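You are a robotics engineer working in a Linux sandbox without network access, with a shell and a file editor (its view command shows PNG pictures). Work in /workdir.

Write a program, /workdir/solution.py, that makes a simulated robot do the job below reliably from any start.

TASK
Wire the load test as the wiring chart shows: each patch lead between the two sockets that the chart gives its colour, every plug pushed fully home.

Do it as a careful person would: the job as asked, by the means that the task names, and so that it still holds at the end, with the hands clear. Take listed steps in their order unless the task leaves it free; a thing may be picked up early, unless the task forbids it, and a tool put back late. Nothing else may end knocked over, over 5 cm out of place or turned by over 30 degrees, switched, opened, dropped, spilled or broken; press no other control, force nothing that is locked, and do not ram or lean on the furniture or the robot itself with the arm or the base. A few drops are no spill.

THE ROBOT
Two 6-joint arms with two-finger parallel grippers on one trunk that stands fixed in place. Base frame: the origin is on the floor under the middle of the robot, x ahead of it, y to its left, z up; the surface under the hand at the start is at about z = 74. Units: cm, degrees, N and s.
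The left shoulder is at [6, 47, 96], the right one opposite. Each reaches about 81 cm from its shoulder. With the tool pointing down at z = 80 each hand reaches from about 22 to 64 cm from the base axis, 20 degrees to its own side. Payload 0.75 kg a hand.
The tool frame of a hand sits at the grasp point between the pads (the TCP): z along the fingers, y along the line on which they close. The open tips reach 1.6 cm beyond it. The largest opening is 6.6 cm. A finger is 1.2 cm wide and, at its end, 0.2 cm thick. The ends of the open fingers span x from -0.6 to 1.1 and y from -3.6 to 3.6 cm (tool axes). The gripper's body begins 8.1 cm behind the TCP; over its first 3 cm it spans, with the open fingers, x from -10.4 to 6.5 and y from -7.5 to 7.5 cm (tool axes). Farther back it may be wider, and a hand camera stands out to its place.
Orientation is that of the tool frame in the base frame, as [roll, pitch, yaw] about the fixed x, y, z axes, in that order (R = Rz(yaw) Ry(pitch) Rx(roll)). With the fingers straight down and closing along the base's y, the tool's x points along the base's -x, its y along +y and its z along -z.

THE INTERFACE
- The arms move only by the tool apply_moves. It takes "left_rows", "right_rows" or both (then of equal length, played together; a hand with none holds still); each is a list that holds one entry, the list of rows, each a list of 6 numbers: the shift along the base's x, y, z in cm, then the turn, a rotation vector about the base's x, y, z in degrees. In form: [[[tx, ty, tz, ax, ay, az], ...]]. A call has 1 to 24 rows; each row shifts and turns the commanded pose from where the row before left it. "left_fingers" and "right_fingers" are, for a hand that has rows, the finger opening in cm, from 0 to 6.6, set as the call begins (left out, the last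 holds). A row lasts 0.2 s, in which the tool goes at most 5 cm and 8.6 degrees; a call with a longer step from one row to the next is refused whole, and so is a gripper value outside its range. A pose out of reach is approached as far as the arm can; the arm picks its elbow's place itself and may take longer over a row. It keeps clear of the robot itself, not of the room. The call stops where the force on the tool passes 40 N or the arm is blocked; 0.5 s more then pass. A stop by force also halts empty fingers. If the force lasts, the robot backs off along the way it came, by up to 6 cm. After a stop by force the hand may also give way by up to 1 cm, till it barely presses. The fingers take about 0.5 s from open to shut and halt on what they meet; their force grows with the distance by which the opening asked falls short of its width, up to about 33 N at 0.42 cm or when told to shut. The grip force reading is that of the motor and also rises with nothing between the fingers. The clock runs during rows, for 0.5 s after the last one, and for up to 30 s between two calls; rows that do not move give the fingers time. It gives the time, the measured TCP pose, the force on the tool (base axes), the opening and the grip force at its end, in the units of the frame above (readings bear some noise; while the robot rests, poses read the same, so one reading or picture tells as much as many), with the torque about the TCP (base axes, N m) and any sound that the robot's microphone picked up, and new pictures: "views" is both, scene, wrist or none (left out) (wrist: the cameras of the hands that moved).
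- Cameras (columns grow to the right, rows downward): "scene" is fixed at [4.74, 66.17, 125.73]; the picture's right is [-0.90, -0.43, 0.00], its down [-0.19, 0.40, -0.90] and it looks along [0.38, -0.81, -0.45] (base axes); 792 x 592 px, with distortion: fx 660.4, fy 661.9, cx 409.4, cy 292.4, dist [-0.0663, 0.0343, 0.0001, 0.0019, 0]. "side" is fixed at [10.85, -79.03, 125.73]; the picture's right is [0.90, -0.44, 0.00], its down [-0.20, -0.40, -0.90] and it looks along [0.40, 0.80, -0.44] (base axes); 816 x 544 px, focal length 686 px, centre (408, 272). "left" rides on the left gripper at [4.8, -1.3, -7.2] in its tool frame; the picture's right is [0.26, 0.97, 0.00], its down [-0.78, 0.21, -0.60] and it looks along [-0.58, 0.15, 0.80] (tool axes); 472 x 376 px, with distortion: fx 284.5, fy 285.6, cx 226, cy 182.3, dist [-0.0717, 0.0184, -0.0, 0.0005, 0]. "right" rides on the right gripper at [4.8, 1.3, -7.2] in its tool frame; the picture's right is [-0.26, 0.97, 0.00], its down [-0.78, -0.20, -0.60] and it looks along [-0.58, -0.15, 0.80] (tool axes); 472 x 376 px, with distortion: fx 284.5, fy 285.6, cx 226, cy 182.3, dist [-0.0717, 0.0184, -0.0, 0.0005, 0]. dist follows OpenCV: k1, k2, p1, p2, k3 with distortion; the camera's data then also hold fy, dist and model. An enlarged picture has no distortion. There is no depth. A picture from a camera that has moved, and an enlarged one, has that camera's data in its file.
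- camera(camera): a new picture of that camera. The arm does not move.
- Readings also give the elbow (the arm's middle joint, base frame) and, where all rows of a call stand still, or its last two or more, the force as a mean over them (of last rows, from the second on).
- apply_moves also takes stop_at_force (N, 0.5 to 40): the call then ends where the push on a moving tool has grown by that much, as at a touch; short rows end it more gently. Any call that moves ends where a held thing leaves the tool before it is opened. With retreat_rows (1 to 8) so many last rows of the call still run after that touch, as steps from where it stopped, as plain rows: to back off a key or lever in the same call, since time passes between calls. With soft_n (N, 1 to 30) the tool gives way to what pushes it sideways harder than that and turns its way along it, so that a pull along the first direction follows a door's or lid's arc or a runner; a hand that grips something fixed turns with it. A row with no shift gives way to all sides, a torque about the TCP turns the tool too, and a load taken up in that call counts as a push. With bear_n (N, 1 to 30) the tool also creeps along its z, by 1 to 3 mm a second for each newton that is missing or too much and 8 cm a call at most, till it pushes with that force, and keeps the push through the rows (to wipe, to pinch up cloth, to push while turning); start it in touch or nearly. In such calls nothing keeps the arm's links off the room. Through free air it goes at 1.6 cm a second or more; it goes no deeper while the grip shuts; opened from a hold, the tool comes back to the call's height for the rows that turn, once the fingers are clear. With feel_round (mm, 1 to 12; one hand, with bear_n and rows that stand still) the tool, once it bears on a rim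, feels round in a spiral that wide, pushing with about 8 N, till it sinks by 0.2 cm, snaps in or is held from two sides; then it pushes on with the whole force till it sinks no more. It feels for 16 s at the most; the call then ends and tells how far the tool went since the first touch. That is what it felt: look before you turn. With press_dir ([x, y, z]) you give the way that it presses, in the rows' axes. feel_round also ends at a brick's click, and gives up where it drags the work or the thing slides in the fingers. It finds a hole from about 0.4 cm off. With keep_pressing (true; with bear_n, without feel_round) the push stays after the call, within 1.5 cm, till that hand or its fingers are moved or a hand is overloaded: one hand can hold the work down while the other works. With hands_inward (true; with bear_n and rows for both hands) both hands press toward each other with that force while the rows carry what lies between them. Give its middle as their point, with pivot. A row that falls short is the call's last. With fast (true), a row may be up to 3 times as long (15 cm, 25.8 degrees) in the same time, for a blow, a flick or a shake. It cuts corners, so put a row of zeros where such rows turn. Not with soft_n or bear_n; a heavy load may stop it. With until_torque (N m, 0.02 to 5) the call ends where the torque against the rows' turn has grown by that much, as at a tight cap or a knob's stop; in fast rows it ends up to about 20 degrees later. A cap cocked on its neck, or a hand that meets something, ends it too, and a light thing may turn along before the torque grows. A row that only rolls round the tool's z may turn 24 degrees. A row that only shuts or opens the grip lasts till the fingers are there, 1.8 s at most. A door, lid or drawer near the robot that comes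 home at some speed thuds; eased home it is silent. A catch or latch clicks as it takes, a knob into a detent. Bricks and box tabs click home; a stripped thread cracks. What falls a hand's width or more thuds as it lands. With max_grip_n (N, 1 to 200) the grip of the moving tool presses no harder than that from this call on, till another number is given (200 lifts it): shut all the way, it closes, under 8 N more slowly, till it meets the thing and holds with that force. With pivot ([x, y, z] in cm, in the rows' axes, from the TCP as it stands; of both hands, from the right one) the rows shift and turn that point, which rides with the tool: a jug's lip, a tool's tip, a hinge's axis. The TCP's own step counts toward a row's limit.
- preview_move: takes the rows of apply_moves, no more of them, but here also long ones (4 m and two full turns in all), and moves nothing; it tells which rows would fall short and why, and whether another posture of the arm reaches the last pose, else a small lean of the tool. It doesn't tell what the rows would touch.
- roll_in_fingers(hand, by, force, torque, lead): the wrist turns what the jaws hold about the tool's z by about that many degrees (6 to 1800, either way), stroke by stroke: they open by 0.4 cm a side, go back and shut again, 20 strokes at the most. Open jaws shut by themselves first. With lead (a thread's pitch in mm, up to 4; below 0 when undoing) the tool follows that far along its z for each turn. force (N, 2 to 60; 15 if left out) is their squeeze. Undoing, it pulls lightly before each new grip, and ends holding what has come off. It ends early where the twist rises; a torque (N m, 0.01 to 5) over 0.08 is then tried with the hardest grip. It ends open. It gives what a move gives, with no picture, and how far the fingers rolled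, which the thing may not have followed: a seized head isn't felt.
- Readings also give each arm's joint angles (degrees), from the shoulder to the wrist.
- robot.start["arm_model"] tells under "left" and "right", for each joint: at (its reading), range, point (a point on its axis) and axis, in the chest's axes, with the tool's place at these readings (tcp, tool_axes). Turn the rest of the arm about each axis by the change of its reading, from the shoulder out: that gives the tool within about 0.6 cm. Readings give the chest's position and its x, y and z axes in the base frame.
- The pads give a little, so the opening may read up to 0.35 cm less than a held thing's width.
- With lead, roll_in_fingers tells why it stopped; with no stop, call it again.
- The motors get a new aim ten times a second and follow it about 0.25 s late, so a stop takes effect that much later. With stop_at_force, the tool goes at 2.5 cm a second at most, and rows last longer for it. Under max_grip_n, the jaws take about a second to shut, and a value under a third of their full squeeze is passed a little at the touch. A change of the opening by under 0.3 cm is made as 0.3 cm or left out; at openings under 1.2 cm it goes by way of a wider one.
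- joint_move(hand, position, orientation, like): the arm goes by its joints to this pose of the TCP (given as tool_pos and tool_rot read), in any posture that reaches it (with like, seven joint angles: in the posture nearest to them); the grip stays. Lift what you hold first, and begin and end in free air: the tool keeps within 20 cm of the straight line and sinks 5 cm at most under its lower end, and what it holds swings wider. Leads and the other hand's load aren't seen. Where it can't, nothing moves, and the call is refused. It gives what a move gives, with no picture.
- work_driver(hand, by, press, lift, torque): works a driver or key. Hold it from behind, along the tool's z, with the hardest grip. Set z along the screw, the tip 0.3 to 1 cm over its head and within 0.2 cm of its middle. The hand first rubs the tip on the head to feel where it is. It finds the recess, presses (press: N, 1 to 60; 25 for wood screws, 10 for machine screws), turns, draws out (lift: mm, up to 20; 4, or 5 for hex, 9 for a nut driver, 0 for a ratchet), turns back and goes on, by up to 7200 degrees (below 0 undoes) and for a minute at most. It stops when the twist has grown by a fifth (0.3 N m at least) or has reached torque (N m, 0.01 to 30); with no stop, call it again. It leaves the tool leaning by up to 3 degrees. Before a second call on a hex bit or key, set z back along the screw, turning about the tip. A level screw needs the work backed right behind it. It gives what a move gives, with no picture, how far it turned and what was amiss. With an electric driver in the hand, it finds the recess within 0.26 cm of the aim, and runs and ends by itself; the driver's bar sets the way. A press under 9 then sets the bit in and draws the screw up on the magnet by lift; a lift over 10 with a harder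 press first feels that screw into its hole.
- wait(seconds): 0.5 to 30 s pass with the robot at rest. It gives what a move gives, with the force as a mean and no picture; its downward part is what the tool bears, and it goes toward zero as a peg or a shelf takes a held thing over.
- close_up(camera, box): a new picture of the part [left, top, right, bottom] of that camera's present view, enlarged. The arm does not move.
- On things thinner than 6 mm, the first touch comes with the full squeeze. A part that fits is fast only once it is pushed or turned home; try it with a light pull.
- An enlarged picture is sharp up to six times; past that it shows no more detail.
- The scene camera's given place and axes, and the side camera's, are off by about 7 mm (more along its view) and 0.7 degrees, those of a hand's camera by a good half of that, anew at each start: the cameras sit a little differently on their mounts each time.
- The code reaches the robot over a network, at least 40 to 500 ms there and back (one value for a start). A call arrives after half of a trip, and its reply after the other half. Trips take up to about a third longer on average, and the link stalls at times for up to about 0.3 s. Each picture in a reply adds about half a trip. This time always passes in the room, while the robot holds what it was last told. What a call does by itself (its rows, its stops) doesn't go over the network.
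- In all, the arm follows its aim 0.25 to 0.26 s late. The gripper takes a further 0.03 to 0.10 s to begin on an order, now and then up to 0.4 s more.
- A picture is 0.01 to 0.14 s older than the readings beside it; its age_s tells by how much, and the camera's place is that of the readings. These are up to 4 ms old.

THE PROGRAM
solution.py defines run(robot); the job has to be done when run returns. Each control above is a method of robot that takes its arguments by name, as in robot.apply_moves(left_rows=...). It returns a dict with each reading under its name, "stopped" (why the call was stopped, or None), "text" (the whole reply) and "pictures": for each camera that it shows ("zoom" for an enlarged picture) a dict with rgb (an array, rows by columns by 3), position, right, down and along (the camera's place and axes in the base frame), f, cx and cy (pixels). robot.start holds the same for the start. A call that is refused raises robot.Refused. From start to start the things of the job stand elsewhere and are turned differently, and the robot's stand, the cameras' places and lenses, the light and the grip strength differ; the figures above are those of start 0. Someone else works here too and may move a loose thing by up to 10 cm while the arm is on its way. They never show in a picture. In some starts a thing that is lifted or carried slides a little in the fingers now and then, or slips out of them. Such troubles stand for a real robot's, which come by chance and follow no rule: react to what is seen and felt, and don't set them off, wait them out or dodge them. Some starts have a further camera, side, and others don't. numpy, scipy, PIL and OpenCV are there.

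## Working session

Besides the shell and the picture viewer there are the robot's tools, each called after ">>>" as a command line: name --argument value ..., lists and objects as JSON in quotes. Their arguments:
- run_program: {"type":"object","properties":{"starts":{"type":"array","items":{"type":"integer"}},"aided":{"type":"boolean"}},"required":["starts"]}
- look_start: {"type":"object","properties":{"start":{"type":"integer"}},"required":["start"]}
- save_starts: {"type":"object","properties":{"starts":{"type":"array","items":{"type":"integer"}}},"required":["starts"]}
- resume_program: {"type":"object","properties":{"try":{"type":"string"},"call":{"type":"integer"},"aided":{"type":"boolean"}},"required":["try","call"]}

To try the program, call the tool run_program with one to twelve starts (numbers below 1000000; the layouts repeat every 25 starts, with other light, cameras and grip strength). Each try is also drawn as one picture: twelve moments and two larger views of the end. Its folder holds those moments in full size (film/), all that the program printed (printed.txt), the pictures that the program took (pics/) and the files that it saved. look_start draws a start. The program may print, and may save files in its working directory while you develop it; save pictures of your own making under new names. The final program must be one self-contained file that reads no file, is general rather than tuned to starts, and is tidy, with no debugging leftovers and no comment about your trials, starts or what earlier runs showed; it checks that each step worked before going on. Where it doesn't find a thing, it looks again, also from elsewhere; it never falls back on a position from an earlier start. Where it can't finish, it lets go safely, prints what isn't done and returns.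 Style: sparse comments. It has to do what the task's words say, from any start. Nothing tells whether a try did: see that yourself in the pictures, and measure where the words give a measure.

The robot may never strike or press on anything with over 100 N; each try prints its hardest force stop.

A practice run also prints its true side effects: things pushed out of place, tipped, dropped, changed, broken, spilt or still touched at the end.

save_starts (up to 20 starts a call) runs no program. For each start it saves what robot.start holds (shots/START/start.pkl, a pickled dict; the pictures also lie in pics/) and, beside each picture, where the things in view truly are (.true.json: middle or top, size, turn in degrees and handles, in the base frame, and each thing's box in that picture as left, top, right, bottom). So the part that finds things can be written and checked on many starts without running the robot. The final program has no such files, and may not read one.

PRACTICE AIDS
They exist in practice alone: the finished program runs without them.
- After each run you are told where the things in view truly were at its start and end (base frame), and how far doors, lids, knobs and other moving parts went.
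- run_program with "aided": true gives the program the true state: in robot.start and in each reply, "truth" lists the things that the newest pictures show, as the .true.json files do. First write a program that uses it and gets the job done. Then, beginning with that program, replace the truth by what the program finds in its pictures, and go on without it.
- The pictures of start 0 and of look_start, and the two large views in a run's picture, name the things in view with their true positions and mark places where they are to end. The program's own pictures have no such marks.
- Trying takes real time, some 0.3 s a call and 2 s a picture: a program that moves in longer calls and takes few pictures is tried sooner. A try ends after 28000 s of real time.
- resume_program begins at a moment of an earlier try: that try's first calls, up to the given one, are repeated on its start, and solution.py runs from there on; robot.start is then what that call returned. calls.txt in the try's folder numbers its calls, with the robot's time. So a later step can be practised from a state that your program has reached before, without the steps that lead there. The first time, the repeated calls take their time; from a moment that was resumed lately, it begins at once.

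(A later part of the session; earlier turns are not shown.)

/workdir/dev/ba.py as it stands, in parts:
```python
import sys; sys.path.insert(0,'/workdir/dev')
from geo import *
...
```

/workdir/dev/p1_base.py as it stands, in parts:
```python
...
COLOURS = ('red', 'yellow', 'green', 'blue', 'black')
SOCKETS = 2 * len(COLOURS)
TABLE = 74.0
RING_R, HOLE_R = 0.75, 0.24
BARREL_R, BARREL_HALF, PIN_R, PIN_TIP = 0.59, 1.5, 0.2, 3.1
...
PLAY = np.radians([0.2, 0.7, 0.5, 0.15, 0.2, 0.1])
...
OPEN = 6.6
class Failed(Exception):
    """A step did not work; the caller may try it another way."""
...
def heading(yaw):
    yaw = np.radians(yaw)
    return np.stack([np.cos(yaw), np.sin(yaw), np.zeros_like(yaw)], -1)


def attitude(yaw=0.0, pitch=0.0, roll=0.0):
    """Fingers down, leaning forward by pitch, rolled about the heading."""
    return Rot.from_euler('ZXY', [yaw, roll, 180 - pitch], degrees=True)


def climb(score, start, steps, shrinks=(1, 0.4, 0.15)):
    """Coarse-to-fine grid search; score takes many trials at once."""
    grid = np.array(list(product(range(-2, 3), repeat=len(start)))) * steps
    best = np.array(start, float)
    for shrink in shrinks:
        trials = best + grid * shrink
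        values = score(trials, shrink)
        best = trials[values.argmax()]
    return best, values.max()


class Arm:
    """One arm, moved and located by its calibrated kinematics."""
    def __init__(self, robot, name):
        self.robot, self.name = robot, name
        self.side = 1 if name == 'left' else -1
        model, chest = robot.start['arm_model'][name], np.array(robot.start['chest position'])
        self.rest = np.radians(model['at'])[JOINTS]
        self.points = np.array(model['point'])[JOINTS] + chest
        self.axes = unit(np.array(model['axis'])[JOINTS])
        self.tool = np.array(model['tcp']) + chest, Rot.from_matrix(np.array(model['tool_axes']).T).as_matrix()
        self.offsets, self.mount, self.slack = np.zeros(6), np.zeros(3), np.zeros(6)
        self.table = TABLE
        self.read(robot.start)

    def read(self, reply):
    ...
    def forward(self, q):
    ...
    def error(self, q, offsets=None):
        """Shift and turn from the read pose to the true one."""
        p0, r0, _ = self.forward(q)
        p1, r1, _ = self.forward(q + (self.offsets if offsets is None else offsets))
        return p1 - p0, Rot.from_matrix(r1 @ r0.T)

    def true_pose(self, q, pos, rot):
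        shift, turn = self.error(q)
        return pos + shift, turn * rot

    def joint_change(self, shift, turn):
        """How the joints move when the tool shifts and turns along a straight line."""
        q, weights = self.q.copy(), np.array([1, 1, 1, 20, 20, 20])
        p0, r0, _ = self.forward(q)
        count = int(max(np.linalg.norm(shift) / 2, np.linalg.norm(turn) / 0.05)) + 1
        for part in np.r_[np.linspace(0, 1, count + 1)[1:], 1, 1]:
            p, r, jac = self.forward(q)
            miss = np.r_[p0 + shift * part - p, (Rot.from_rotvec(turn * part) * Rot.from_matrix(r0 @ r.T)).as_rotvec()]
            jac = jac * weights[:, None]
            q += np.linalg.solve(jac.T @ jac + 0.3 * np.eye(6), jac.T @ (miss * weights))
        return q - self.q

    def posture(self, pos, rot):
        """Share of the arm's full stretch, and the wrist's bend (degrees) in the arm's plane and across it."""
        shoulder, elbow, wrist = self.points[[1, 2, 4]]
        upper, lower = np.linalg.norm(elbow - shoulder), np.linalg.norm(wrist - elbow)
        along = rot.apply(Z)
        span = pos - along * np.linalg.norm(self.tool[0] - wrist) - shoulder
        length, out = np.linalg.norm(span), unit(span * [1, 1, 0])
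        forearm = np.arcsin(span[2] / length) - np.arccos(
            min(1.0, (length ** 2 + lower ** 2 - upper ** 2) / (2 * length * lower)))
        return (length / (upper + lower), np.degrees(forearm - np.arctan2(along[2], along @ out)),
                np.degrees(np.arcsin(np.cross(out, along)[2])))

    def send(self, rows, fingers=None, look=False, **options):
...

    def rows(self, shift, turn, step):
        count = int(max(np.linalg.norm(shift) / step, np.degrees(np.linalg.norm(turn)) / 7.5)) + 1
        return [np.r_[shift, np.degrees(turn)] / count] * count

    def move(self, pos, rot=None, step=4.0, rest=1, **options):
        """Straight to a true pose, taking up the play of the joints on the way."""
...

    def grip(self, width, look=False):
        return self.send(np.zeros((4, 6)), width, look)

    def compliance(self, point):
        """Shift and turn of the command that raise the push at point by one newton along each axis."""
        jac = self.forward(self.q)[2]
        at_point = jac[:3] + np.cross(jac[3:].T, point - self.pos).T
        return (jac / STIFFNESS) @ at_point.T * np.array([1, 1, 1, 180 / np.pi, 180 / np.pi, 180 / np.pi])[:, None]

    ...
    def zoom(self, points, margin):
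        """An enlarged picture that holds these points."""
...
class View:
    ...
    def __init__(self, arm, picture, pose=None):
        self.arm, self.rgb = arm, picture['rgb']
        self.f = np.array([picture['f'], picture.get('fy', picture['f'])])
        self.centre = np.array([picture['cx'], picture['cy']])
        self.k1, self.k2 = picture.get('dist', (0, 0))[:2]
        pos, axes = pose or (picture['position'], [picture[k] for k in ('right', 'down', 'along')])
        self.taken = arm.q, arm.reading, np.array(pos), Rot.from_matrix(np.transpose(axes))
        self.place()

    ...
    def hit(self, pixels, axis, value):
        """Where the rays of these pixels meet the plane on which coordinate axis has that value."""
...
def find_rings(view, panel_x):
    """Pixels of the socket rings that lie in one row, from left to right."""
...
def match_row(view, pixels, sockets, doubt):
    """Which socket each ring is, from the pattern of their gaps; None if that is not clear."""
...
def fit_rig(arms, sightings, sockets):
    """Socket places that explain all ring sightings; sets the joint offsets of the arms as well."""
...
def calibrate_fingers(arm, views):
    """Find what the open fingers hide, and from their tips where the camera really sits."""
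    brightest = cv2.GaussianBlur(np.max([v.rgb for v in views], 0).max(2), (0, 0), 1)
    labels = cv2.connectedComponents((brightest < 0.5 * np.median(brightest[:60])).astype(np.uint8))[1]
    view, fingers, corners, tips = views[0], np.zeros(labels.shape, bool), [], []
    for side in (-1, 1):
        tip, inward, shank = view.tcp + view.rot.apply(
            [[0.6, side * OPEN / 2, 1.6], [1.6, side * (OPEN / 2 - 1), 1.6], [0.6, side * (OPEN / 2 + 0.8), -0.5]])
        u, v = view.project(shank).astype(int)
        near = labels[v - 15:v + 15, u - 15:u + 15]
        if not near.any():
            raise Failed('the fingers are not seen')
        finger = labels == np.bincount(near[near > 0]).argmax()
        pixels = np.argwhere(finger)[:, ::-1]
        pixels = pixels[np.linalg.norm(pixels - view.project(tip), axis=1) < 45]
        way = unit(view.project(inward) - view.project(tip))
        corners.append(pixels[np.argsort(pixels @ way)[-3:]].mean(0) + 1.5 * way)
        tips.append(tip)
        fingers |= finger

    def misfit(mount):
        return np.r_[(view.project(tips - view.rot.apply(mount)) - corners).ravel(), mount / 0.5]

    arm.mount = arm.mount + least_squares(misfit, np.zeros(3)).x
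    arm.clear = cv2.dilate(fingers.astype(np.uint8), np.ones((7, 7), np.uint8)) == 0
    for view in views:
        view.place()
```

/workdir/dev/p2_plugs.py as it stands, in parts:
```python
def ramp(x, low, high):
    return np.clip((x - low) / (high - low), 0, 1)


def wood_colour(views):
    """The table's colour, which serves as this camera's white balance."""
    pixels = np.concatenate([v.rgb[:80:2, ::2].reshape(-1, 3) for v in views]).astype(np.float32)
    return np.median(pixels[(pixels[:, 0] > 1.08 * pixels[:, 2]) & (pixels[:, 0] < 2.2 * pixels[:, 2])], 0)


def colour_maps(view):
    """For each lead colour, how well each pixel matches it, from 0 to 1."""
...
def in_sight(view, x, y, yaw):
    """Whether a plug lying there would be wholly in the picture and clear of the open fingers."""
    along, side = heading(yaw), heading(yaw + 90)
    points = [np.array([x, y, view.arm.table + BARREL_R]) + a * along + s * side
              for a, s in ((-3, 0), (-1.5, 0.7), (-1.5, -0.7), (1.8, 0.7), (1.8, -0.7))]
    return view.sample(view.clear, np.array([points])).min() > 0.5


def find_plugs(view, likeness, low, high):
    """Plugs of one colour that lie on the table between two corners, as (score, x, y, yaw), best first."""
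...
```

```bash
cd /workdir; python3 - <<'E'
import re
s=open('dev/p1_base.py').read()
old=s[s.index("    def joint_change("):s.index("    def posture(")]
new='''    def joint_change(self, start, shift, turn):
        """How the joints move when the tool shifts and turns along a straight line."""
        q, weights = start.copy(), np.array([1, 1, 1, 20, 20, 20])
        p0, r0, _ = self.forward(q)
        count = int(max(np.linalg.norm(shift) / 2, np.linalg.norm(turn) / 0.05)) + 1
        for part in np.r_[np.linspace(0, 1, count + 1)[1:], 1, 1]:
            p, r, jac = self.forward(q)
            miss = np.r_[p0 + shift * part - p, (Rot.from_rotvec(turn * part) * Rot.from_matrix(r0 @ r.T)).as_rotvec()]
            jac = jac * weights[:, None]
            q += np.linalg.solve(jac.T @ jac + 0.3 * np.eye(6), jac.T @ (miss * weights))
        return q - start

'''
s=s.replace(old,new)
old=s[s.index("    def rows("):s.index("    def grip(")]
new='''    def move(self, *path, step=4.0, rest=1, **options):
        """Along straight lines through true poses (place, attitude), taking up the play of the joints."""
        q, (pos, rot), rows = self.q, self.reading, []
        for place, aim in path:
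            here, facing = self.true_pose(q, pos, rot)
            change = self.joint_change(q, place - here, (aim * facing.inv()).as_rotvec())
            lean = np.tanh(change / np.radians(0.2))
            slack = PLAY * lean + self.slack * (1 - np.abs(lean))
            extra = self.forward(q + change)[2] @ slack - self.forward(q)[2] @ self.slack
            q, self.slack = q + change, slack
            shift, turn = self.error(q)
            leg = np.r_[place - shift - pos, (turn.inv() * aim * rot.inv()).as_rotvec()] + extra
            pos, rot = place - shift, turn.inv() * aim
            rows += split(np.r_[leg[:3], np.degrees(leg[3:])], step)
        rows += [np.zeros(6)] * rest
        while len(rows) > 24:
            self.send(rows[:12], options.get('fingers'))
            rows = rows[12:]
        return self.send(rows, **options)

'''
s=s.replace(old,new)
s=s.replace('''def climb(''','''def split(motion, step):
    """Equal rows that add up to this shift and turn."""
    count = int(max(np.linalg.norm(motion[:3]) / step, np.linalg.norm(motion[3:]) / 7.5)) + 1
    return [motion / count] * count


def climb(''')
s=s.replace("        self.table = TABLE\n","        self.table, self.parked = TABLE, False\n")
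s=s.replace('''        self.k1, self.k2 = picture.get('dist', (0, 0))[:2]
''','''        self.k1, self.k2 = picture.get('dist', (0, 0))[:2]
        self.clear = np.ones(self.rgb.shape[:2], np.float32)
''')
s=s.replace("    arm.clear = cv2.dilate(fingers.astype(np.uint8), np.ones((7, 7), np.uint8)) == 0\n","    arm.clear = 1 - cv2.dilate(fingers.astype(np.float32), np.ones((7, 7), np.uint8))\n")
open('dev/p1_base.py','w').write(s)
E
cat > dev/p4_job.py <<'E'
NARROW = 2.8
SURE = 0.62


def touch_height(pitch, roll):
    """Height of the TCP when the narrowed fingertips meet the table."""
    pitch, roll = np.radians([pitch, roll])
    return (1.6 * np.cos(pitch) + 0.85 * np.sin(pitch)) * np.cos(roll) + NARROW / 2 * abs(np.sin(roll))


def strain(arm, poses):
    """What it costs to pass through these poses: near full stretch, or near a straight wrist."""
    stretch, bend, sideways = np.transpose([arm.posture(*pose) for pose in poses])
    if stretch.max() > 0.975:
        return np.inf
    return 30 * max(stretch.max() - 0.91, 0) + 0.3 * max(14 - np.hypot(np.maximum(bend, 0), sideways).min(), 0)


class Job:
    def __init__(self, robot):
        self.robot = robot
        self.arms = [Arm(robot, 'left'), Arm(robot, 'right')]
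        self.sockets = self.wiring = None
        self.seated = set()
        self.lying = {colour: [] for colour in COLOURS}
        self.failures = []

    def note(self, tag, **data):
        pass

    def free_sockets(self, colour):
        return [k for k, c in enumerate(self.wiring) if c == colour and k not in self.seated]

    def park(self, arm):
        if not arm.parked:
            arm.move(([25, 42 * arm.side, 104], attitude()), fingers=OPEN, rest=0)
            arm.parked = True

    def use(self, arm):
        self.park(self.arms[arm is self.arms[0]])
        arm.parked = False
        return arm

    def look(self, arm, place, pitch, yaw=0):
        self.use(arm).move((np.array(place, float), attitude(yaw, pitch)), fingers=OPEN, rest=2, look=True)
        return arm.view()

    def survey(self):
        """Calibrate both hands' cameras on the row of sockets, and find the sockets with them."""
        views, tops = [arm.view() for arm in self.arms], []
        for arm in self.arms:
            s = arm.side
            views += [self.look(arm, place, 25) for place in ([29, 22 * s, 100], [38, 6 * s, 88], [29, 5 * s, 103])]
            tops += [self.look(arm, [30, y * s, 100], -5) for y in (6, 23)]
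            own = [v for v in views + tops if v.arm is arm]
            calibrate_fingers(arm, own)
            arm.wood = wood_colour(own[-2:])
        rings = [find_rings(view, PANEL) for view in views]
        view, pixels = max(zip(views, rings), key=lambda pair: len(pair[1]))
        if len(pixels) != SOCKETS:
            raise Failed('the sockets are not all seen')
        self.sockets = view.hit(pixels, 0, PANEL)
        for least, doubt in ((5, 4), (2, 1)):
            sightings = [(v, p, match_row(v, p, self.sockets, doubt)) for v, p in zip(views, rings) if len(p) >= least]
            self.sockets = fit_rig(self.arms, [s for s in sightings if s[2] is not None], self.sockets)
            for view in views + tops:
                view.place()
        self.wiring = self.read_chart()
        for view in tops:
            self.search(view)

    def search(self, view):
        """Bring the list of lying plugs up to date with a picture taken with open fingers."""
        view.clear = view.arm.clear
        maps = colour_maps(view)
        low, high = (20, view.pos[1] - 30), (self.sockets[:, 0].mean() - 1, view.pos[1] + 30)
        for colour in COLOURS:
            count = len(self.free_sockets(colour))
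            found = [p for p in find_plugs(view, maps[colour] * view.clear, low, high) if p[0] > SURE] if count else []
            unseen = [p for p in self.lying[colour] if not in_sight(view, *p[1:])
                      and all(np.linalg.norm(p[1:3] - other[1:3]) > 2 for other in found)]
            self.lying[colour] = (found + unseen)[:count]
        self.note('search', view=view, lying=self.lying)

    def overlook(self, y, x=30, arm=None):
        arm = arm or self.arms[int(y < 0)]
        self.search(self.look(arm, [x, arm.side * max(arm.side * y, 0), 100], -5))

    def grasp_pose(self, arm, plug, pitch, roll):
        place = np.r_[plug[1:3], arm.table + touch_height(pitch, roll)] - 0.3 * heading(plug[3])
        return place + (place[2] - arm.table - BARREL_R) * np.tan(np.radians(roll)) * heading(plug[3] - 90), attitude(plug[3], pitch, roll)

    def postures(self, arm, plug, socket):
        """The easiest way for this arm to take the plug to the socket, as (cost, pitch, roll there, roll here)."""
        ways = [(np.inf, 0, 0, 0)]
        for pitch in (25, 20, 15):
            home = self.sockets[socket] + [-1.5, 0, 1.4]
            end, there = min((strain(arm, [(home, attitude(0, pitch, roll))]) + 0.003 * roll ** 2, roll)
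                             for roll in -arm.side * np.arange(0, 31, 5))
            for here in -arm.side * np.array([0, 5, 10]):
                place, rot = self.grasp_pose(arm, plug, pitch, here)
                poses = [(place, rot)] + [(place + t * (home - 4 * X - place) + 5 * Z,
                                           attitude((1 - t) * plug[3], pitch, here + t * (there - here)))
                                          for t in (0, 0.3, 0.6)]
                ways.append((end + strain(arm, poses) + 0.01 * here ** 2 + 0.06 * (25 - pitch), pitch, there, here))
        return min(ways)

    def hindrance(self, colour, plug, socket):
        """What speaks against doing this plug and socket next."""
        def under(p, k):
            return ramp(abs(p[2] - self.sockets[k, 1]), 4.5, 2) * ramp(p[1], 33, 39)

        others = [p for plugs in self.lying.values() for p in plugs if p is not plug]
        cost = 3 * sum(under(p, socket) for p in others) - 0.1 * (plug[1] - 40)
        mate = next(k for k, c in enumerate(self.wiring) if c == colour and k != socket)
        low, high = sorted(self.sockets[[socket, mate], 1])
        cost += sum(low < p[2] < high for p in others if not any(p is q for q in self.lying[colour]))
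        if mate in self.seated:
            return cost - 4
        for partner in self.lying[colour]:
            if partner is not plug:
                way = np.sign(self.sockets[socket, 1] - self.sockets[mate, 1])
                cost += 6 * (way * (plug[2] - partner[2]) < 0) + 0.3 * max(way * (partner[2] + 3 * way - self.sockets[socket, 1]), 0)
        return cost + 3 * (len(self.lying[colour]) < 2)

    def choose(self):
        options = []
        for colour in COLOURS:
            for plug, socket, arm in product(self.lying[colour], self.free_sockets(colour), self.arms):
                cost, *posture = self.postures(arm, plug, socket)
                cost += self.hindrance(colour, plug, socket) + 0.5 * arm.parked + 3 * self.failures.count(colour)
                if np.isfinite(cost):
                    options.append((cost, colour, plug, socket, arm, posture))
        return min(options, key=lambda option: option[0])[1:] if options else None

    def pick(self, arm, colour, plug, pitch, roll):
        self.use(arm)
        for _ in range(3):
            place, rot = self.grasp_pose(arm, plug, pitch, roll)
            hover = place - 3 * heading(plug[3]) + 5.5 * Z
            path = [(hover + 6 * Z, rot)] if arm.pos[2] > hover[2] + 6 else []
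            arm.move(*path, (hover, rot), fingers=NARROW, rest=2, look=True)
            view = arm.view()
            found = [p for p in find_plugs(view, colour_maps(view)[colour], plug[1:3] - 7, plug[1:3] + 7) if p[0] > 0.5]
            self.note('hover', view=view, colour=colour, plug=plug, found=found)
            if not found:
                raise Failed(f'the {colour} plug is not where it was')
            plug, before = min(found, key=lambda p: np.linalg.norm(p[1:3] - plug[1:3])), plug
            if np.linalg.norm(plug[1:3] - before[1:3]) < 1.5 and heading(plug[3]) @ heading(before[3]) > 0.97:
                break
        place, rot = self.grasp_pose(arm, plug, pitch, roll)
        arm.move((place + 1.6 * Z, rot), step=1.5)
        arm.send([[0, 0, -0.15, 0, 0, 0]] * 24, stop_at_force=4, look=True)
        self.note('touch', view=arm.view(), colour=colour, plug=plug, place=place)
        arm.move((arm.pos + 0.15 * Z, arm.rot), rest=0)
        arm.grip(0)
        self.lying[colour] = []
        self.note('grip', arm=arm, colour=colour)
        if not 0.9 < arm.width < 1.3:
            raise Failed(f'the {colour} plug is not in the fingers')

    def carry(self, arm, colour, socket, pitch, roll):
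        rot = attitude(0, pitch, roll)
        before = self.sockets[socket] - (PIN_TIP + 3.3) * X + attitude(0, 0, roll).apply(-1.4 * Z)
        lifted = np.array([min(arm.pos[0], before[0] + 0.5), arm.pos[1], before[2] + 4])
        arm.move((lifted, arm.rot), step=2, rest=2)
        self.note('lifted', view=arm.zoom(arm.pos + arm.rot.apply([[2, 0, 2.2], [-2.5, 0, 0]]), 15), colour=colour)
        arm.move((before + 4 * Z - X, rot), (before - X, rot), (before, rot), step=2.5, rest=2)

    def release(self, arm):
        arm.grip(2.4)
        back = -arm.rot.apply(Z)
        arm.move((arm.pos + 5 * back, arm.rot), (arm.pos + 12 * back, arm.rot), step=2.5, rest=0)

    def wire(self, colour, plug, socket, arm, posture):
        pitch, there, here = posture
        self.note('wire', colour=colour, plug=plug, socket=socket, arm=arm, posture=posture)
        self.pick(arm, colour, plug, pitch, here)
        self.carry(arm, colour, socket, pitch, there)
        self.insert(arm, colour, socket)
        self.release(arm)
        self.seated.add(socket)

    def work(self):
        self.survey()
        middle = self.sockets[:, 1].mean()
        for _ in range(16):
            if len(self.seated) == SOCKETS:
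                break
            option = self.choose()
            if option is None:
                for y in (20, 0, -20):
                    self.overlook(middle + y)
                option = self.choose()
                if option is None:
                    raise Failed('no plug within reach')
            colour, plug, socket, arm, _ = option
            partners = [p[2] for p in self.lying[colour] if p is not plug]
            try:
                self.wire(*option)
            except Failed as trouble:
                self.note('trouble', text=str(trouble))
                self.failures.append(colour)
                self.release(arm)
            self.overlook(0.7 * partners[0] + 0.3 * self.sockets[socket, 1] if partners else plug[2], arm=arm)
        for arm in self.arms:
            self.park(arm)
E
sed -i 's/^TABLE = 74.0/TABLE, PANEL = 74.0, 52.0/' dev/p1_base.py
cat > dev/build.py <<'E'
import glob,sys
def source(): return '\n\n\n'.join(open(f).read().strip('\n') for f in sorted(glob.glob('/workdir/dev/p[0-9]_*.py')))+'\n'
if __name__=='__main__':
    open(sys.argv[1] if len(sys.argv)>1 else '/workdir/dev/full.py','w').write(source())
E
cat > dev/rec.py <<'E'
import copy,pickle,time,numpy as np
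np.set_printoptions(precision=2,suppress=True,linewidth=170)
class Rec:
    def __init__(s,robot): s.r=robot; s.start=robot.start; s.Refused=robot.Refused; s.n=0; s.truth=robot.start.get('truth'); s.out=open('log.txt','w'); s.notes=[]; s.calls=[]; s.t=0
    def say(s,*a): print(*a,file=s.out,flush=True)
    def __getattr__(s,name):
        f=getattr(s.r,name)
        def g(**k):
            r=f(**k); s.n+=1
            if r.get('truth'): s.truth=r['truth']
            s.t=r.get('time',s.t)
            s.calls.append((name,k,{a:b for a,b in r.items() if a not in('pictures','text')}))
            h='left' if 'left_rows' in k else 'right' if 'right_rows' in k else k.get('hand')
            if h and h+'_tool_pos' in r:
                ex={a:b for a,b in r.items() if not a.startswith(('left_','right_','chest','left j','right j')) and a not in('text','pictures','truth','time','stopped')}
                s.say('  ',s.n,h[0],r[h+'_tool_pos'],r[h+'_tool_rot'],'F',r.get(h+'_mean force',r[h+'_ft_force']),'w',r[h+'_width'],'q4,5 %d %d'%tuple(r[h+'_joint angles'][4:6]),r['stopped'] or '','t',r['time'],ex or '')
            return r
        return g
def freeze(x):
    n=type(x).__name__
    if n=='Arm': a=copy.copy(x); a.robot=None; a.reply=None; return a
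    if n=='View': v=copy.copy(x); v.arm=freeze(x.arm); v.clear=None; v.arm.clear=None if not hasattr(v.arm,'clear') else v.arm.clear.astype(bool); return v
    if isinstance(x,(list,tuple)): return [freeze(i) for i in x]
    if isinstance(x,dict): return {k:freeze(i) for k,i in x.items()}
    return copy.deepcopy(x)
def note(s,tag,**d):
    R=s.robot; R.notes.append(dict(tag=tag,n=R.n,truth=R.truth,sockets=copy.deepcopy(s.sockets),seated=set(s.seated),**freeze(d)))
    def f(k,v):
        n=type(v).__name__
        if n=='Arm': return v.name
        if n=='View': return ''
        if k=='lying': return ' '.join(c[:3]+str([np.round(p,1).tolist() for p in P]) for c,P in v.items() if P)
        if isinstance(v,float): return f'{k}={v:.2f}'
        return f'{k}={v}'
    R.say(R.n,tag.upper(),*[f(k,v) for k,v in d.items()])
def save(R): pickle.dump(R.notes,open('notes.pkl','wb')); pickle.dump(R.calls,open('calls.pkl','wb'))
E
cat > solution.py <<'E'
import sys,traceback; sys.path.insert(0,'/workdir/dev')
from full import *
import rec
SY=np.array([21.2,16.8,9.7,5.3,-1.4,-5.8,-10.2,-14.6,-21.0,-25.4])
class Dev(Job):
    note=rec.note
    def read_chart(s):
        y=s.sockets[:,1].mean(); arm=s.arms[int(y<0)]
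        v=s.look(arm,[27,y+1.3*arm.side,92],25); s.note('chart',view=v)
        s.note('chartzoom',view=arm.zoom(np.array([[70,y+25,100],[70,y-25,80]]),0))
        return 'red yellow red black yellow black blue green green blue'.split()
    def true_tip(s,arm,colour):
        P=[t for t in s.robot.truth if t['name']==colour+' patch plug']
        t=min(P,key=lambda t:np.linalg.norm(np.array(t['centre'])-arm.pos+[0,0,1.4]))
        el=np.radians(t['tilt']); yaw=t['yaw']+90
        return np.array(t['centre']),t
    def snap(s,arm,colour,socket,tag):
        v=arm.zoom(np.array([arm.pos+arm.rot.apply([2,0,2.2]),s.sockets[socket]+[0,0,.8]]),15)
        c,t=s.true_tip(arm,colour); s.note(tag,view=v,colour=colour,socket=socket,c=c,yaw=t['yaw'],tilt=t['tilt'],hole=s.hole); return c,t
    def insert(s,arm,colour,socket):
        s.hole=hole=np.array([51.6,SY[socket]+5*round((s.sockets[:,1]-SY).mean()/5),78.0])
        c,t=s.snap(arm,colour,socket,'far')
        yaw=(t['yaw']+90+90)%180-90
        if np.linalg.norm(c-hole)>9: raise Failed('lost')
        rot=Rot.from_euler('z',-yaw,degrees=True)*arm.rot
        for k in range(4):
            goal=arm.pos+hole-c-3.1*X
            if k: arm.move((goal-2.5*X,rot),(goal,rot),step=1.2,rest=2)
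            else: arm.move((goal,rot),step=1.2,rest=2)
            c,t=s.snap(arm,colour,socket,'near')
            if np.abs(c-hole)[1:].max()<.15: break
        C=arm.compliance(arm.pos+arm.rot.apply([0,0,1.4])+2.5*X)[:,0]
        load=0; adv=49.3-c[0]+.4; more=7
        for k in range(10):
            x=arm.pos[0]
            r=arm.send(split(C*more+np.r_[adv,0,0,0,0,0],.4)+[np.zeros(6)]*2); load+=more
            lead=adv if k==0 else 0
            adv=max(arm.pos[0]-x-lead,0); more=4
            if k==0:
                c,t=s.snap(arm,colour,socket,'contact')
                if c[0]<49.55: break
            if 'snap' in str(r.get('heard')) or r['stopped']: break
        if k: s.note('pushed',load=load,heard=r.get('heard'))
        arm.send(split(-C*load,1.5)+[np.zeros(6)]*2)
        c,t=s.snap(arm,colour,socket,'home')
        if c[0]<50.8:
            arm.move((arm.pos-5*X,arm.rot),(arm.pos*[1,1,0]+[-9,0,76.4],arm.rot),step=1.5)
            raise Failed('not home')
def run(robot):
    R=rec.Rec(robot); j=Dev(R)
    try: j.work()
    except Exception as e: R.say(traceback.format_exc()); print(repr(e))
    finally: print(len(j.seated),j.failures,R.n); rec.save(R)
E
python3 dev/build.py; python3 -c "
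import solution"
```

```text
(no output)
```

>>> run_program --starts '[1,2,3,7]' --aided true

```text
start 1: the program ran to its end; ended at 569 s after 296 calls; force stops 1, the hardest at 45 N; side effects: none; picture: runs/015_start1/film.png
truly, at the start (base frame, cm): yellow patch lead middle [28.3, 24.6, 74.3]; yellow patch plug middle [39.5, 25.5, 74.6], turned -98.0 degrees; yellow patch plug middle [38.8, 20.7, 74.6], turned -98.0 degrees; red patch lead middle [33.2, 8.8, 74.4]; red patch plug middle [41.9, 15.7, 74.6], turned -67.0 degrees; red patch plug middle [44.1, 11.4, 74.6], turned -63.0 degrees; green patch lead middle [30.1, 8.3, 74.5]; green patch plug middle [41.4, 6.3, 74.6], turned -111.0 degrees; green patch plug middle [38.3, 0.8, 74.6], turned -124.0 degrees; black patch lead middle [35.7, -6.7, 74.3]; black patch plug middle [46.7, -4.9, 74.6], turned -93.0 degrees; black patch plug middle [46.4, -9.6, 74.6], turned -93.0 degrees; blue patch lead middle [32.0, -24.7, 74.3]; blue patch plug middle [42.2, -20.0, 74.6], turned -78.0 degrees; blue patch plug middle [43.2, -24.7, 74.6], turned -78.0 degrees; mains adapter box middle [39.1, -32.5, 76.0], turned -6.0 degrees
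truly, at the end (base frame, cm): yellow patch lead middle [41.6, 13.2, 76.2]; yellow patch plug middle [50.9, 21.8, 78.0], turned -90.0 degrees; yellow patch plug middle [50.9, 3.6, 78.0], turned -91.0 degrees; red patch lead middle [40.6, 19.9, 76.1]; red patch plug middle [50.9, 26.2, 78.0], turned -90.0 degrees; red patch plug middle [50.9, 14.7, 78.0], turned -90.0 degrees; green patch lead middle [37.8, -9.5, 75.2]; green patch plug middle [37.6, 6.3, 74.6], turned -6.0 degrees; green patch plug middle [50.9, -16.0, 78.0], turned -90.0 degrees; black patch lead middle [41.4, 7.8, 76.0]; black patch plug middle [50.1, 1.3, 74.6], turned -143.0 degrees; black patch plug middle [50.9, 10.3, 78.0], turned -90.0 degrees; blue patch lead middle [40.7, -12.7, 76.5]; blue patch plug middle [50.9, -5.2, 78.0], turned -90.0 degrees; blue patch plug middle [50.9, -20.4, 78.0], turned -90.0 degrees; long thumb nut middle [34.1, 55.6, 79.6], turned -90.0 degrees
truly, parts that move: shipping carton left bottom flap turns from 90 (shut) to 0 (open) degrees: 0 at the start, 0 to 0 on the way, 0 at the end
8 ['black', 'yellow', 'red', 'black', 'green', 'black', 'green', 'green'] 296

start 2: the program ran to its end; ended at 445 s after 247 calls; force stops 1, the hardest at 40 N; side effects: none; picture: runs/015_start2/film.png
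truly, at the start (base frame, cm): yellow patch lead middle [33.3, 24.7, 74.3]; yellow patch plug middle [43.7, 20.6, 74.6], turned -124.0 degrees; yellow patch plug middle [41.0, 16.6, 74.6], turned -124.0 degrees; red patch lead middle [35.8, 3.0, 74.3]; red patch plug middle [45.0, 9.4, 74.6], turned -68.0 degrees; red patch plug middle [46.8, 5.0, 74.6], turned -68.0 degrees; green patch lead middle [31.3, -5.3, 74.3]; green patch plug middle [41.5, -0.8, 74.6], turned -78.0 degrees; green patch plug middle [42.5, -5.5, 74.6], turned -78.0 degrees; black patch lead middle [36.0, -18.1, 74.3]; black patch plug middle [44.2, -10.6, 74.6], turned -63.0 degrees; black patch plug middle [46.6, -14.7, 74.6], turned -59.0 degrees; blue patch lead middle [32.3, -21.9, 74.4]; blue patch plug middle [43.3, -19.5, 74.6], turned -83.0 degrees; blue patch plug middle [43.2, -23.6, 74.6], turned -89.0 degrees; burnt power module middle [34.1, 39.0, 74.9], turned -84.0 degrees
truly, at the end (base frame, cm): yellow patch lead middle [41.1, 8.5, 76.9]; yellow patch plug middle [50.9, 16.8, 78.0], turned -90.0 degrees; yellow patch plug middle [50.7, -1.4, 78.0], turned -90.0 degrees; red patch lead middle [41.3, 13.2, 76.3]; red patch plug middle [50.9, 21.2, 78.0], turned -89.0 degrees; red patch plug middle [50.9, 9.7, 78.0], turned -90.0 degrees; green patch lead middle [40.2, -17.9, 76.1]; green patch plug middle [50.9, -14.6, 78.0], turned -90.0 degrees; green patch plug middle [50.9, -21.0, 78.0], turned -90.0 degrees; black patch lead middle [38.5, -6.0, 75.7]; black patch plug middle [50.9, -5.8, 78.0], turned -90.0 degrees; black patch plug middle [46.0, -11.1, 74.6], turned -70.0 degrees; blue patch lead middle [40.8, -17.8, 76.1]; blue patch plug middle [50.9, -10.2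, 78.0], turned -90.0 degrees; blue patch plug middle [50.9, -25.4, 78.0], turned -90.0 degrees; long thumb nut middle [34.1, 50.6, 79.6], turned -90.0 degrees
truly, parts that move: shipping carton left bottom flap turns from 90 (shut) to 0 (open) degrees: 0 at the start, 0 to 0 on the way, 0 at the end
Failed('no plug within reach')
9 ['blue', 'black', 'black'] 247

start 3: the program ran to its end; ended at 566 s after 328 calls; force stops 2, the hardest at 40 N; side effects: none; picture: runs/015_start3/film.png
truly, at the start (base frame, cm): yellow patch lead middle [28.9, 30.0, 74.3]; yellow patch plug middle [39.4, 33.6, 74.6], turned -84.0 degrees; yellow patch plug middle [40.0, 28.9, 74.6], turned -84.0 degrees; red patch lead middle [28.5, 19.2, 74.3]; red patch plug middle [39.4, 21.6, 74.6], turned -90.0 degrees; red patch plug middle [39.4, 16.8, 74.6], turned -90.0 degrees; green patch lead middle [38.4, 4.1, 74.4]; green patch plug middle [46.3, 11.8, 74.6], turned -58.0 degrees; green patch plug middle [48.9, 7.8, 74.6], turned -58.0 degrees; black patch lead middle [27.1, 5.0, 74.3]; black patch plug middle [38.0, 2.2, 74.6], turned -117.0 degrees; black patch plug middle [35.8, -2.1, 74.6], turned -117.0 degrees; blue patch lead middle [33.5, -19.7, 74.3]; blue patch plug middle [42.7, -13.3, 74.6], turned -68.0 degrees; blue patch plug middle [44.5, -17.7, 74.6], turned -68.0 degrees; burnt power module middle [34.1, 49.0, 74.9], turned -84.0 degrees
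truly, at the end (base frame, cm): yellow patch lead middle [44.3, 14.2, 76.5]; yellow patch plug middle [50.9, 8.6, 78.0], turned -90.0 degrees; yellow patch plug middle [50.8, 26.8, 78.0], turned -89.0 degrees; red patch lead middle [43.6, 24.8, 80.4]; red patch plug middle [50.9, 31.2, 78.0], turned -90.0 degrees; red patch plug middle [50.9, 19.7, 78.0], turned -90.0 degrees; green patch lead middle [43.7, -0.9, 77.7]; green patch plug middle [50.9, -11.0, 78.0], turned -90.0 degrees; green patch plug middle [44.6, -2.1, 74.7], turned -94.0 degrees; black patch lead middle [43.1, 5.1, 76.5]; black patch plug middle [50.9, 15.3, 78.0], turned -90.0 degrees; black patch plug middle [50.8, 4.2, 78.0], turned -91.0 degrees; blue patch lead middle [41.1, -7.1, 76.0]; blue patch plug middle [50.9, -0.2, 78.0], turned -90.0 degrees; blue patch plug middle [50.9, -15.4, 78.0], turned -90.0 degrees; mains adapter box middle [39.1, -27.5, 76.0], turned -6.0 degrees
truly, parts that move: shipping carton left bottom flap turns from 90 (shut) to 0 (open) degrees: 0 at the start, 0 to 0 on the way, 0 at the end
Failed('no plug within reach')
9 ['blue', 'green', 'green', 'green', 'green'] 328

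start 7: the program ran to its end; ended at 504 s after 298 calls; force stops 1, the hardest at 40 N; side effects: none; picture: runs/015_start7/film.png
truly, at the start (base frame, cm): yellow patch lead middle [31.9, 27.2, 74.3]; yellow patch plug middle [42.6, 24.0, 74.6], turned -120.0 degrees; yellow patch plug middle [40.2, 19.8, 74.6], turned -120.0 degrees; red patch lead middle [26.4, 7.2, 74.3]; red patch plug middle [36.9, 10.9, 74.6], turned -83.0 degrees; red patch plug middle [37.5, 6.2, 74.6], turned -83.0 degrees; green patch lead middle [36.7, -2.0, 74.3]; green patch plug middle [44.7, 5.9, 74.6], turned -58.0 degrees; green patch plug middle [47.2, 1.9, 74.6], turned -58.0 degrees; black patch lead middle [29.4, -10.4, 74.3]; black patch plug middle [40.6, -10.7, 74.6], turned -104.0 degrees; black patch plug middle [39.5, -15.3, 74.6], turned -104.0 degrees; blue patch lead middle [29.2, -17.8, 74.3]; blue patch plug middle [39.9, -21.2, 74.6], turned -120.0 degrees; blue patch plug middle [37.5, -25.4, 74.6], turned -120.0 degrees; mains adapter box middle [39.1, -37.5, 76.0], turned -6.0 degrees
truly, at the end (base frame, cm): yellow patch lead middle [39.4, 17.4, 75.6]; yellow patch plug middle [49.3, 19.8, 74.6], turned -95.0 degrees; yellow patch plug middle [50.9, 16.8, 78.0], turned -90.0 degrees; red patch lead middle [40.8, 13.7, 76.5]; red patch plug middle [50.9, 21.2, 78.0], turned -89.0 degrees; red patch plug middle [50.9, 9.7, 78.0], turned -90.0 degrees; green patch lead middle [40.3, -17.9, 76.2]; green patch plug middle [50.9, -14.6, 78.0], turned -90.0 degrees; green patch plug middle [50.9, -21.0, 78.0], turned -90.0 degrees; black patch lead middle [39.0, -4.9, 75.5]; black patch plug middle [50.9, -5.8, 78.0], turned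 -90.0 degrees; black patch plug middle [41.3, 5.8, 74.6], turned -36.0 degrees; blue patch lead middle [40.8, -17.5, 76.3]; blue patch plug middle [50.9, -10.2, 78.0], turned -90.0 degrees; blue patch plug middle [50.9, -25.4, 78.0], turned -90.0 degrees; long thumb nut middle [34.1, 50.6, 79.6], turned -90.0 degrees
truly, parts that move: shipping carton left bottom flap turns from 90 (shut) to 0 (open) degrees: 0 at the start, 0 to 0 on the way, 0 at the end
8 ['black', 'yellow', 'black', 'yellow', 'black', 'yellow', 'black', 'yellow'] 298
```

```bash
cd /workdir; ls runs/015_start1/film; grep -hE "WIRE|TROUBLE|PUSHED" runs/015_start1/log.txt | cut -c1-150; sed -n '/WIRE/,/SEARCH/p' runs/015_start1/log.txt | head -32 | cut -c1-200
```

```text
00_0s.png
01_27s.png
02_57s.png
03_85s.png
04_113s.png
05_145s.png
06_184s.png
07_236s.png
08_298s.png
09_388s.png
10_482s.png
11_569s.png
15 WIRE colour=green plug=[  0.89  37.95   0.95 -34.4 ] socket=8 right posture=[25, np.int64(0), np.int64(10)]
32 PUSHED load=19 heard=snap
37 WIRE colour=black plug=[ 0.84 45.64 -9.96 -3.4 ] socket=5 right posture=[25, np.int64(10), np.int64(0)]
55 TROUBLE text=not home
58 WIRE colour=yellow plug=[ 0.96 38.48 20.33 -8.6 ] socket=4 left posture=[25, np.int64(-10), np.int64(0)]
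76 PUSHED load=15 heard=snap
81 WIRE colour=yellow plug=[ 0.91 39.65 23.24 71.6 ] socket=1 left posture=[25, np.int64(0), np.int64(0)]
86 TROUBLE text=the yellow plug is not in the fingers
89 WIRE colour=yellow plug=[ 0.92 39.67 23.35 71.4 ] socket=1 left posture=[25, np.int64(0), np.int64(0)]
106 PUSHED load=23 heard=snap
111 WIRE colour=red plug=[ 0.93 40.39 13.42 60.6 ] socket=0 left posture=[25, np.int64(0), np.int64(0)]
116 TROUBLE text=the red plug is not in the fingers
119 WIRE colour=red plug=[ 0.93 40.38 13.39 60.6 ] socket=0 left posture=[25, np.int64(0), np.int64(0)]
139 PUSHED load=19 heard=snap
144 WIRE colour=red plug=[ 0.92 48.1  13.61 -3.  ] socket=2 left posture=[25, np.int64(0), np.int64(0)]
159 PUSHED load=15 heard=snap
164 WIRE colour=blue plug=[  0.95  41.39 -20.62  11.6 ] socket=6 right posture=[25, np.int64(0), np.int64(0)]
184 PUSHED load=15 heard=snap
189 WIRE colour=blue plug=[  0.91  42.76 -24.65 -59.  ] socket=9 right posture=[25, np.int64(0), np.int64(0)]
206 PUSHED load=23 heard=snap
211 WIRE colour=black plug=[ 0.9  41.56 -1.34 27.  ] socket=3 left posture=[25, np.int64(0), np.int64(-10)]
228 TROUBLE text=not home
231 WIRE colour=green plug=[ 0.78 43.63  6.83 60.6 ] socket=7 right posture=[25, np.int64(0), np.int64(0)]
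237 TROUBLE text=the green plug is not in the fingers
240 WIRE colour=black plug=[ 0.86 40.94 11.25 50.4 ] socket=3 left posture=[25, np.int64(0), np.int64(0)]
246 TROUBLE text=the black plug is not in the fingers
249 WIRE colour=green plug=[ 0.77 43.54  6.66 60.4 ] socket=7 right posture=[25, np.int64(0), np.int64(0)]
255 TROUBLE text=the green plug is not in the fingers
258 WIRE colour=black plug=[ 0.71 40.51 11.23 57.  ] socket=3 left posture=[25, np.int64(0), np.int64(0)]
277 PUSHED load=19 heard=snap
282 WIRE colour=green plug=[ 0.8  42.77  6.75 61.6 ] socket=7 right posture=[25, np.int64(0), np.int64(0)]
292 TROUBLE text=lost
15 WIRE colour=green plug=[  0.89  37.95   0.95 -34.4 ] socket=8 right posture=[25, np.int64(0), np.int64(10)]
   16 l [24.21, 42.54, 104.08] [178.5, -1.7, -178.2] F [-0.1, 0.1, -3.0] w 6.6 q4,5 0 90  t 44.6 
   17 r [34.83, 2.46, 80.11] [171.6, 25.8, 144.5] F [0.53, 0.22, 1.9] w 2.81 q4,5 -28 69  t 48.7 
17 HOVER  colour=green plug=[  0.89  37.95   0.95 -34.4 ] found=[array([  1.  ,  37.98,   0.98, -34.4 ])]
   18 r [37.33, 1.07, 77.58] [169.8, 24.9, 143.8] F [0.2, -0.5, 2.3] w 2.81 q4,5 -29 62  t 50.4 
   19 r [37.3, 0.99, 75.99] [169.8, 24.9, 143.7] F [1.0, 3.0, -0.2] w 2.78 q4,5 -30 60 stopped in row 13 (right hand): the force on the tool changed by as much as was asked; the commanded pose now lie
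19 TOUCH  colour=green plug=[  1.    37.98   0.98 -34.4 ] place=[37.59  0.94 76.02]
   20 r [37.29, 0.8, 76.14] [170.3, 25.2, 143.8] F [4.2, 9.7, -5.1] w 2.81 q4,5 -30 61  t 54.9 
   21 r [37.18, 0.71, 76.15] [170.6, 25.0, 143.8] F [2.45, 6.05, -0.94] w 1.04 q4,5 -30 61  t 56.6 
21 GRIP right colour=green
   22 r [37.4, 1.45, 84.14] [170.0, 24.7, 143.6] F [1.58, 3.7, -3.51] w 1.04 q4,5 -27 70  t 58.8 
23 LIFTED  colour=green
   24 r [45.05, -16.22, 79.82] [179.4, 23.3, -178.1] F [-4.26, -3.65, 1.4] w 1.04 q4,5 -27 33  t 62.7 
25 FAR  colour=green socket=8 c=[ 46.  -16.2  78.1] yaw=-91.00 tilt=89 hole=[ 51.6 -16.   78. ]
   26 r [47.49, -16.04, 79.57] [179.4, 23.3, -176.9] F [-5.38, -3.68, 1.3] w 1.04 q4,5 -25 34  t 64.8 
27 NEAR  colour=green socket=8 c=[ 48.5 -15.9  77.9] yaw=-90.00 tilt=89 hole=[ 51.6 -16.   78. ]
   28 r [49.03, -16.13, 79.66] [179.4, 23.8, -177.0] F [-9.05, -3.72, 1.97] w 1.04 q4,5 -24 34  t 67.6 
29 CONTACT  colour=green socket=8 c=[ 50.1 -16.   78. ] yaw=-89.00 tilt=90 hole=[ 51.6 -16.   78. ]
   30 r [49.39, -16.12, 79.68] [179.1, 23.8, -177.4] F [-12.75, -2.17, 2.74] w 1.04 q4,5 -24 34  t 69.9 
   31 r [49.59, -16.1, 79.57] [179.5, 23.4, -177.3] F [-22.81, -6.95, 5.67] w 1.04 q4,5 -23 35  t 71.8 
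   32 r [50.0, -16.09, 79.6] [179.4, 23.5, -177.5] F [-22.9, -4.13, 3.46] w 1.04 q4,5 -23 36  t 73.5 {'heard': 'snap'}
32 PUSHED load=19 heard=snap
   33 r [49.96, -16.1, 79.56] [179.4, 23.7, -177.4] F [1.4, 1.09, 4.06] w 1.04 q4,5 -23 35  t 75.5 
34 HOME  colour=green socket=8 c=[ 50.9 -16.   77.9] yaw=-90.00 tilt=92 hole=[ 51.6 -16.   78. ]
   35 r [49.88, -16.05, 79.51] [179.2, 23.4, -177.4] F [0.48, 0.22, 0.7] w 2.44 q4,5 -23 35  t 77.5 
   36 r [45.02, -16.39, 90.46] [179.6, 23.5, -176.9] F [4.2, 3.7, -1.1] w 2.44 q4,5 -20 47  t 79.5 
   37 r [30.09, 0.02, 99.86] [179.8, -4.2, -177.9] F [-4.47, -8.29, -2.26] w 6.6 q4,5 3 100  t 81.8 
37 SEARCH  red[[1.0, 41.6, 14.7, 23.4], [0.9, 43.7, 10.5, 26.4]] yel[[1.0, 38.5, 20.4, -9.2], [0.9, 39.2, 25.2, -9.2]] blu[[0.9, 41.4, -20.6, 11.6], [0.9, 42.4, -25.3, 11.4]] bla[[0.9, 46.0, -5.2, -4.
37 WIRE colour=black plug=[ 0.84 45.64 -9.96 -3.4 ] socket=5 right posture=[25, np.int64(10), np.int64(0)]
   38 r [41.7, -9.99, 81.8] [-179.0, 24.7, -179.8] F [0.1, -0.03, 1.73] w 2.81 q4,5 -29 44  t 85.2 
38 HOVER  colour=black plug=[ 0.84 45.64 -9.96 -3.4 ] found=[array([  0.85,  45.82, -10.11,  -6.4 ]), array([ 0.78, 46.09, -5.43, -3.  ])]
   39 r [45.19, -9.41, 77.3] [-179.5, 25.3, 176.2] F [-4.2, -3.9, 2.5] w 2.81 q4,5 -31 42  t 87.1 
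```

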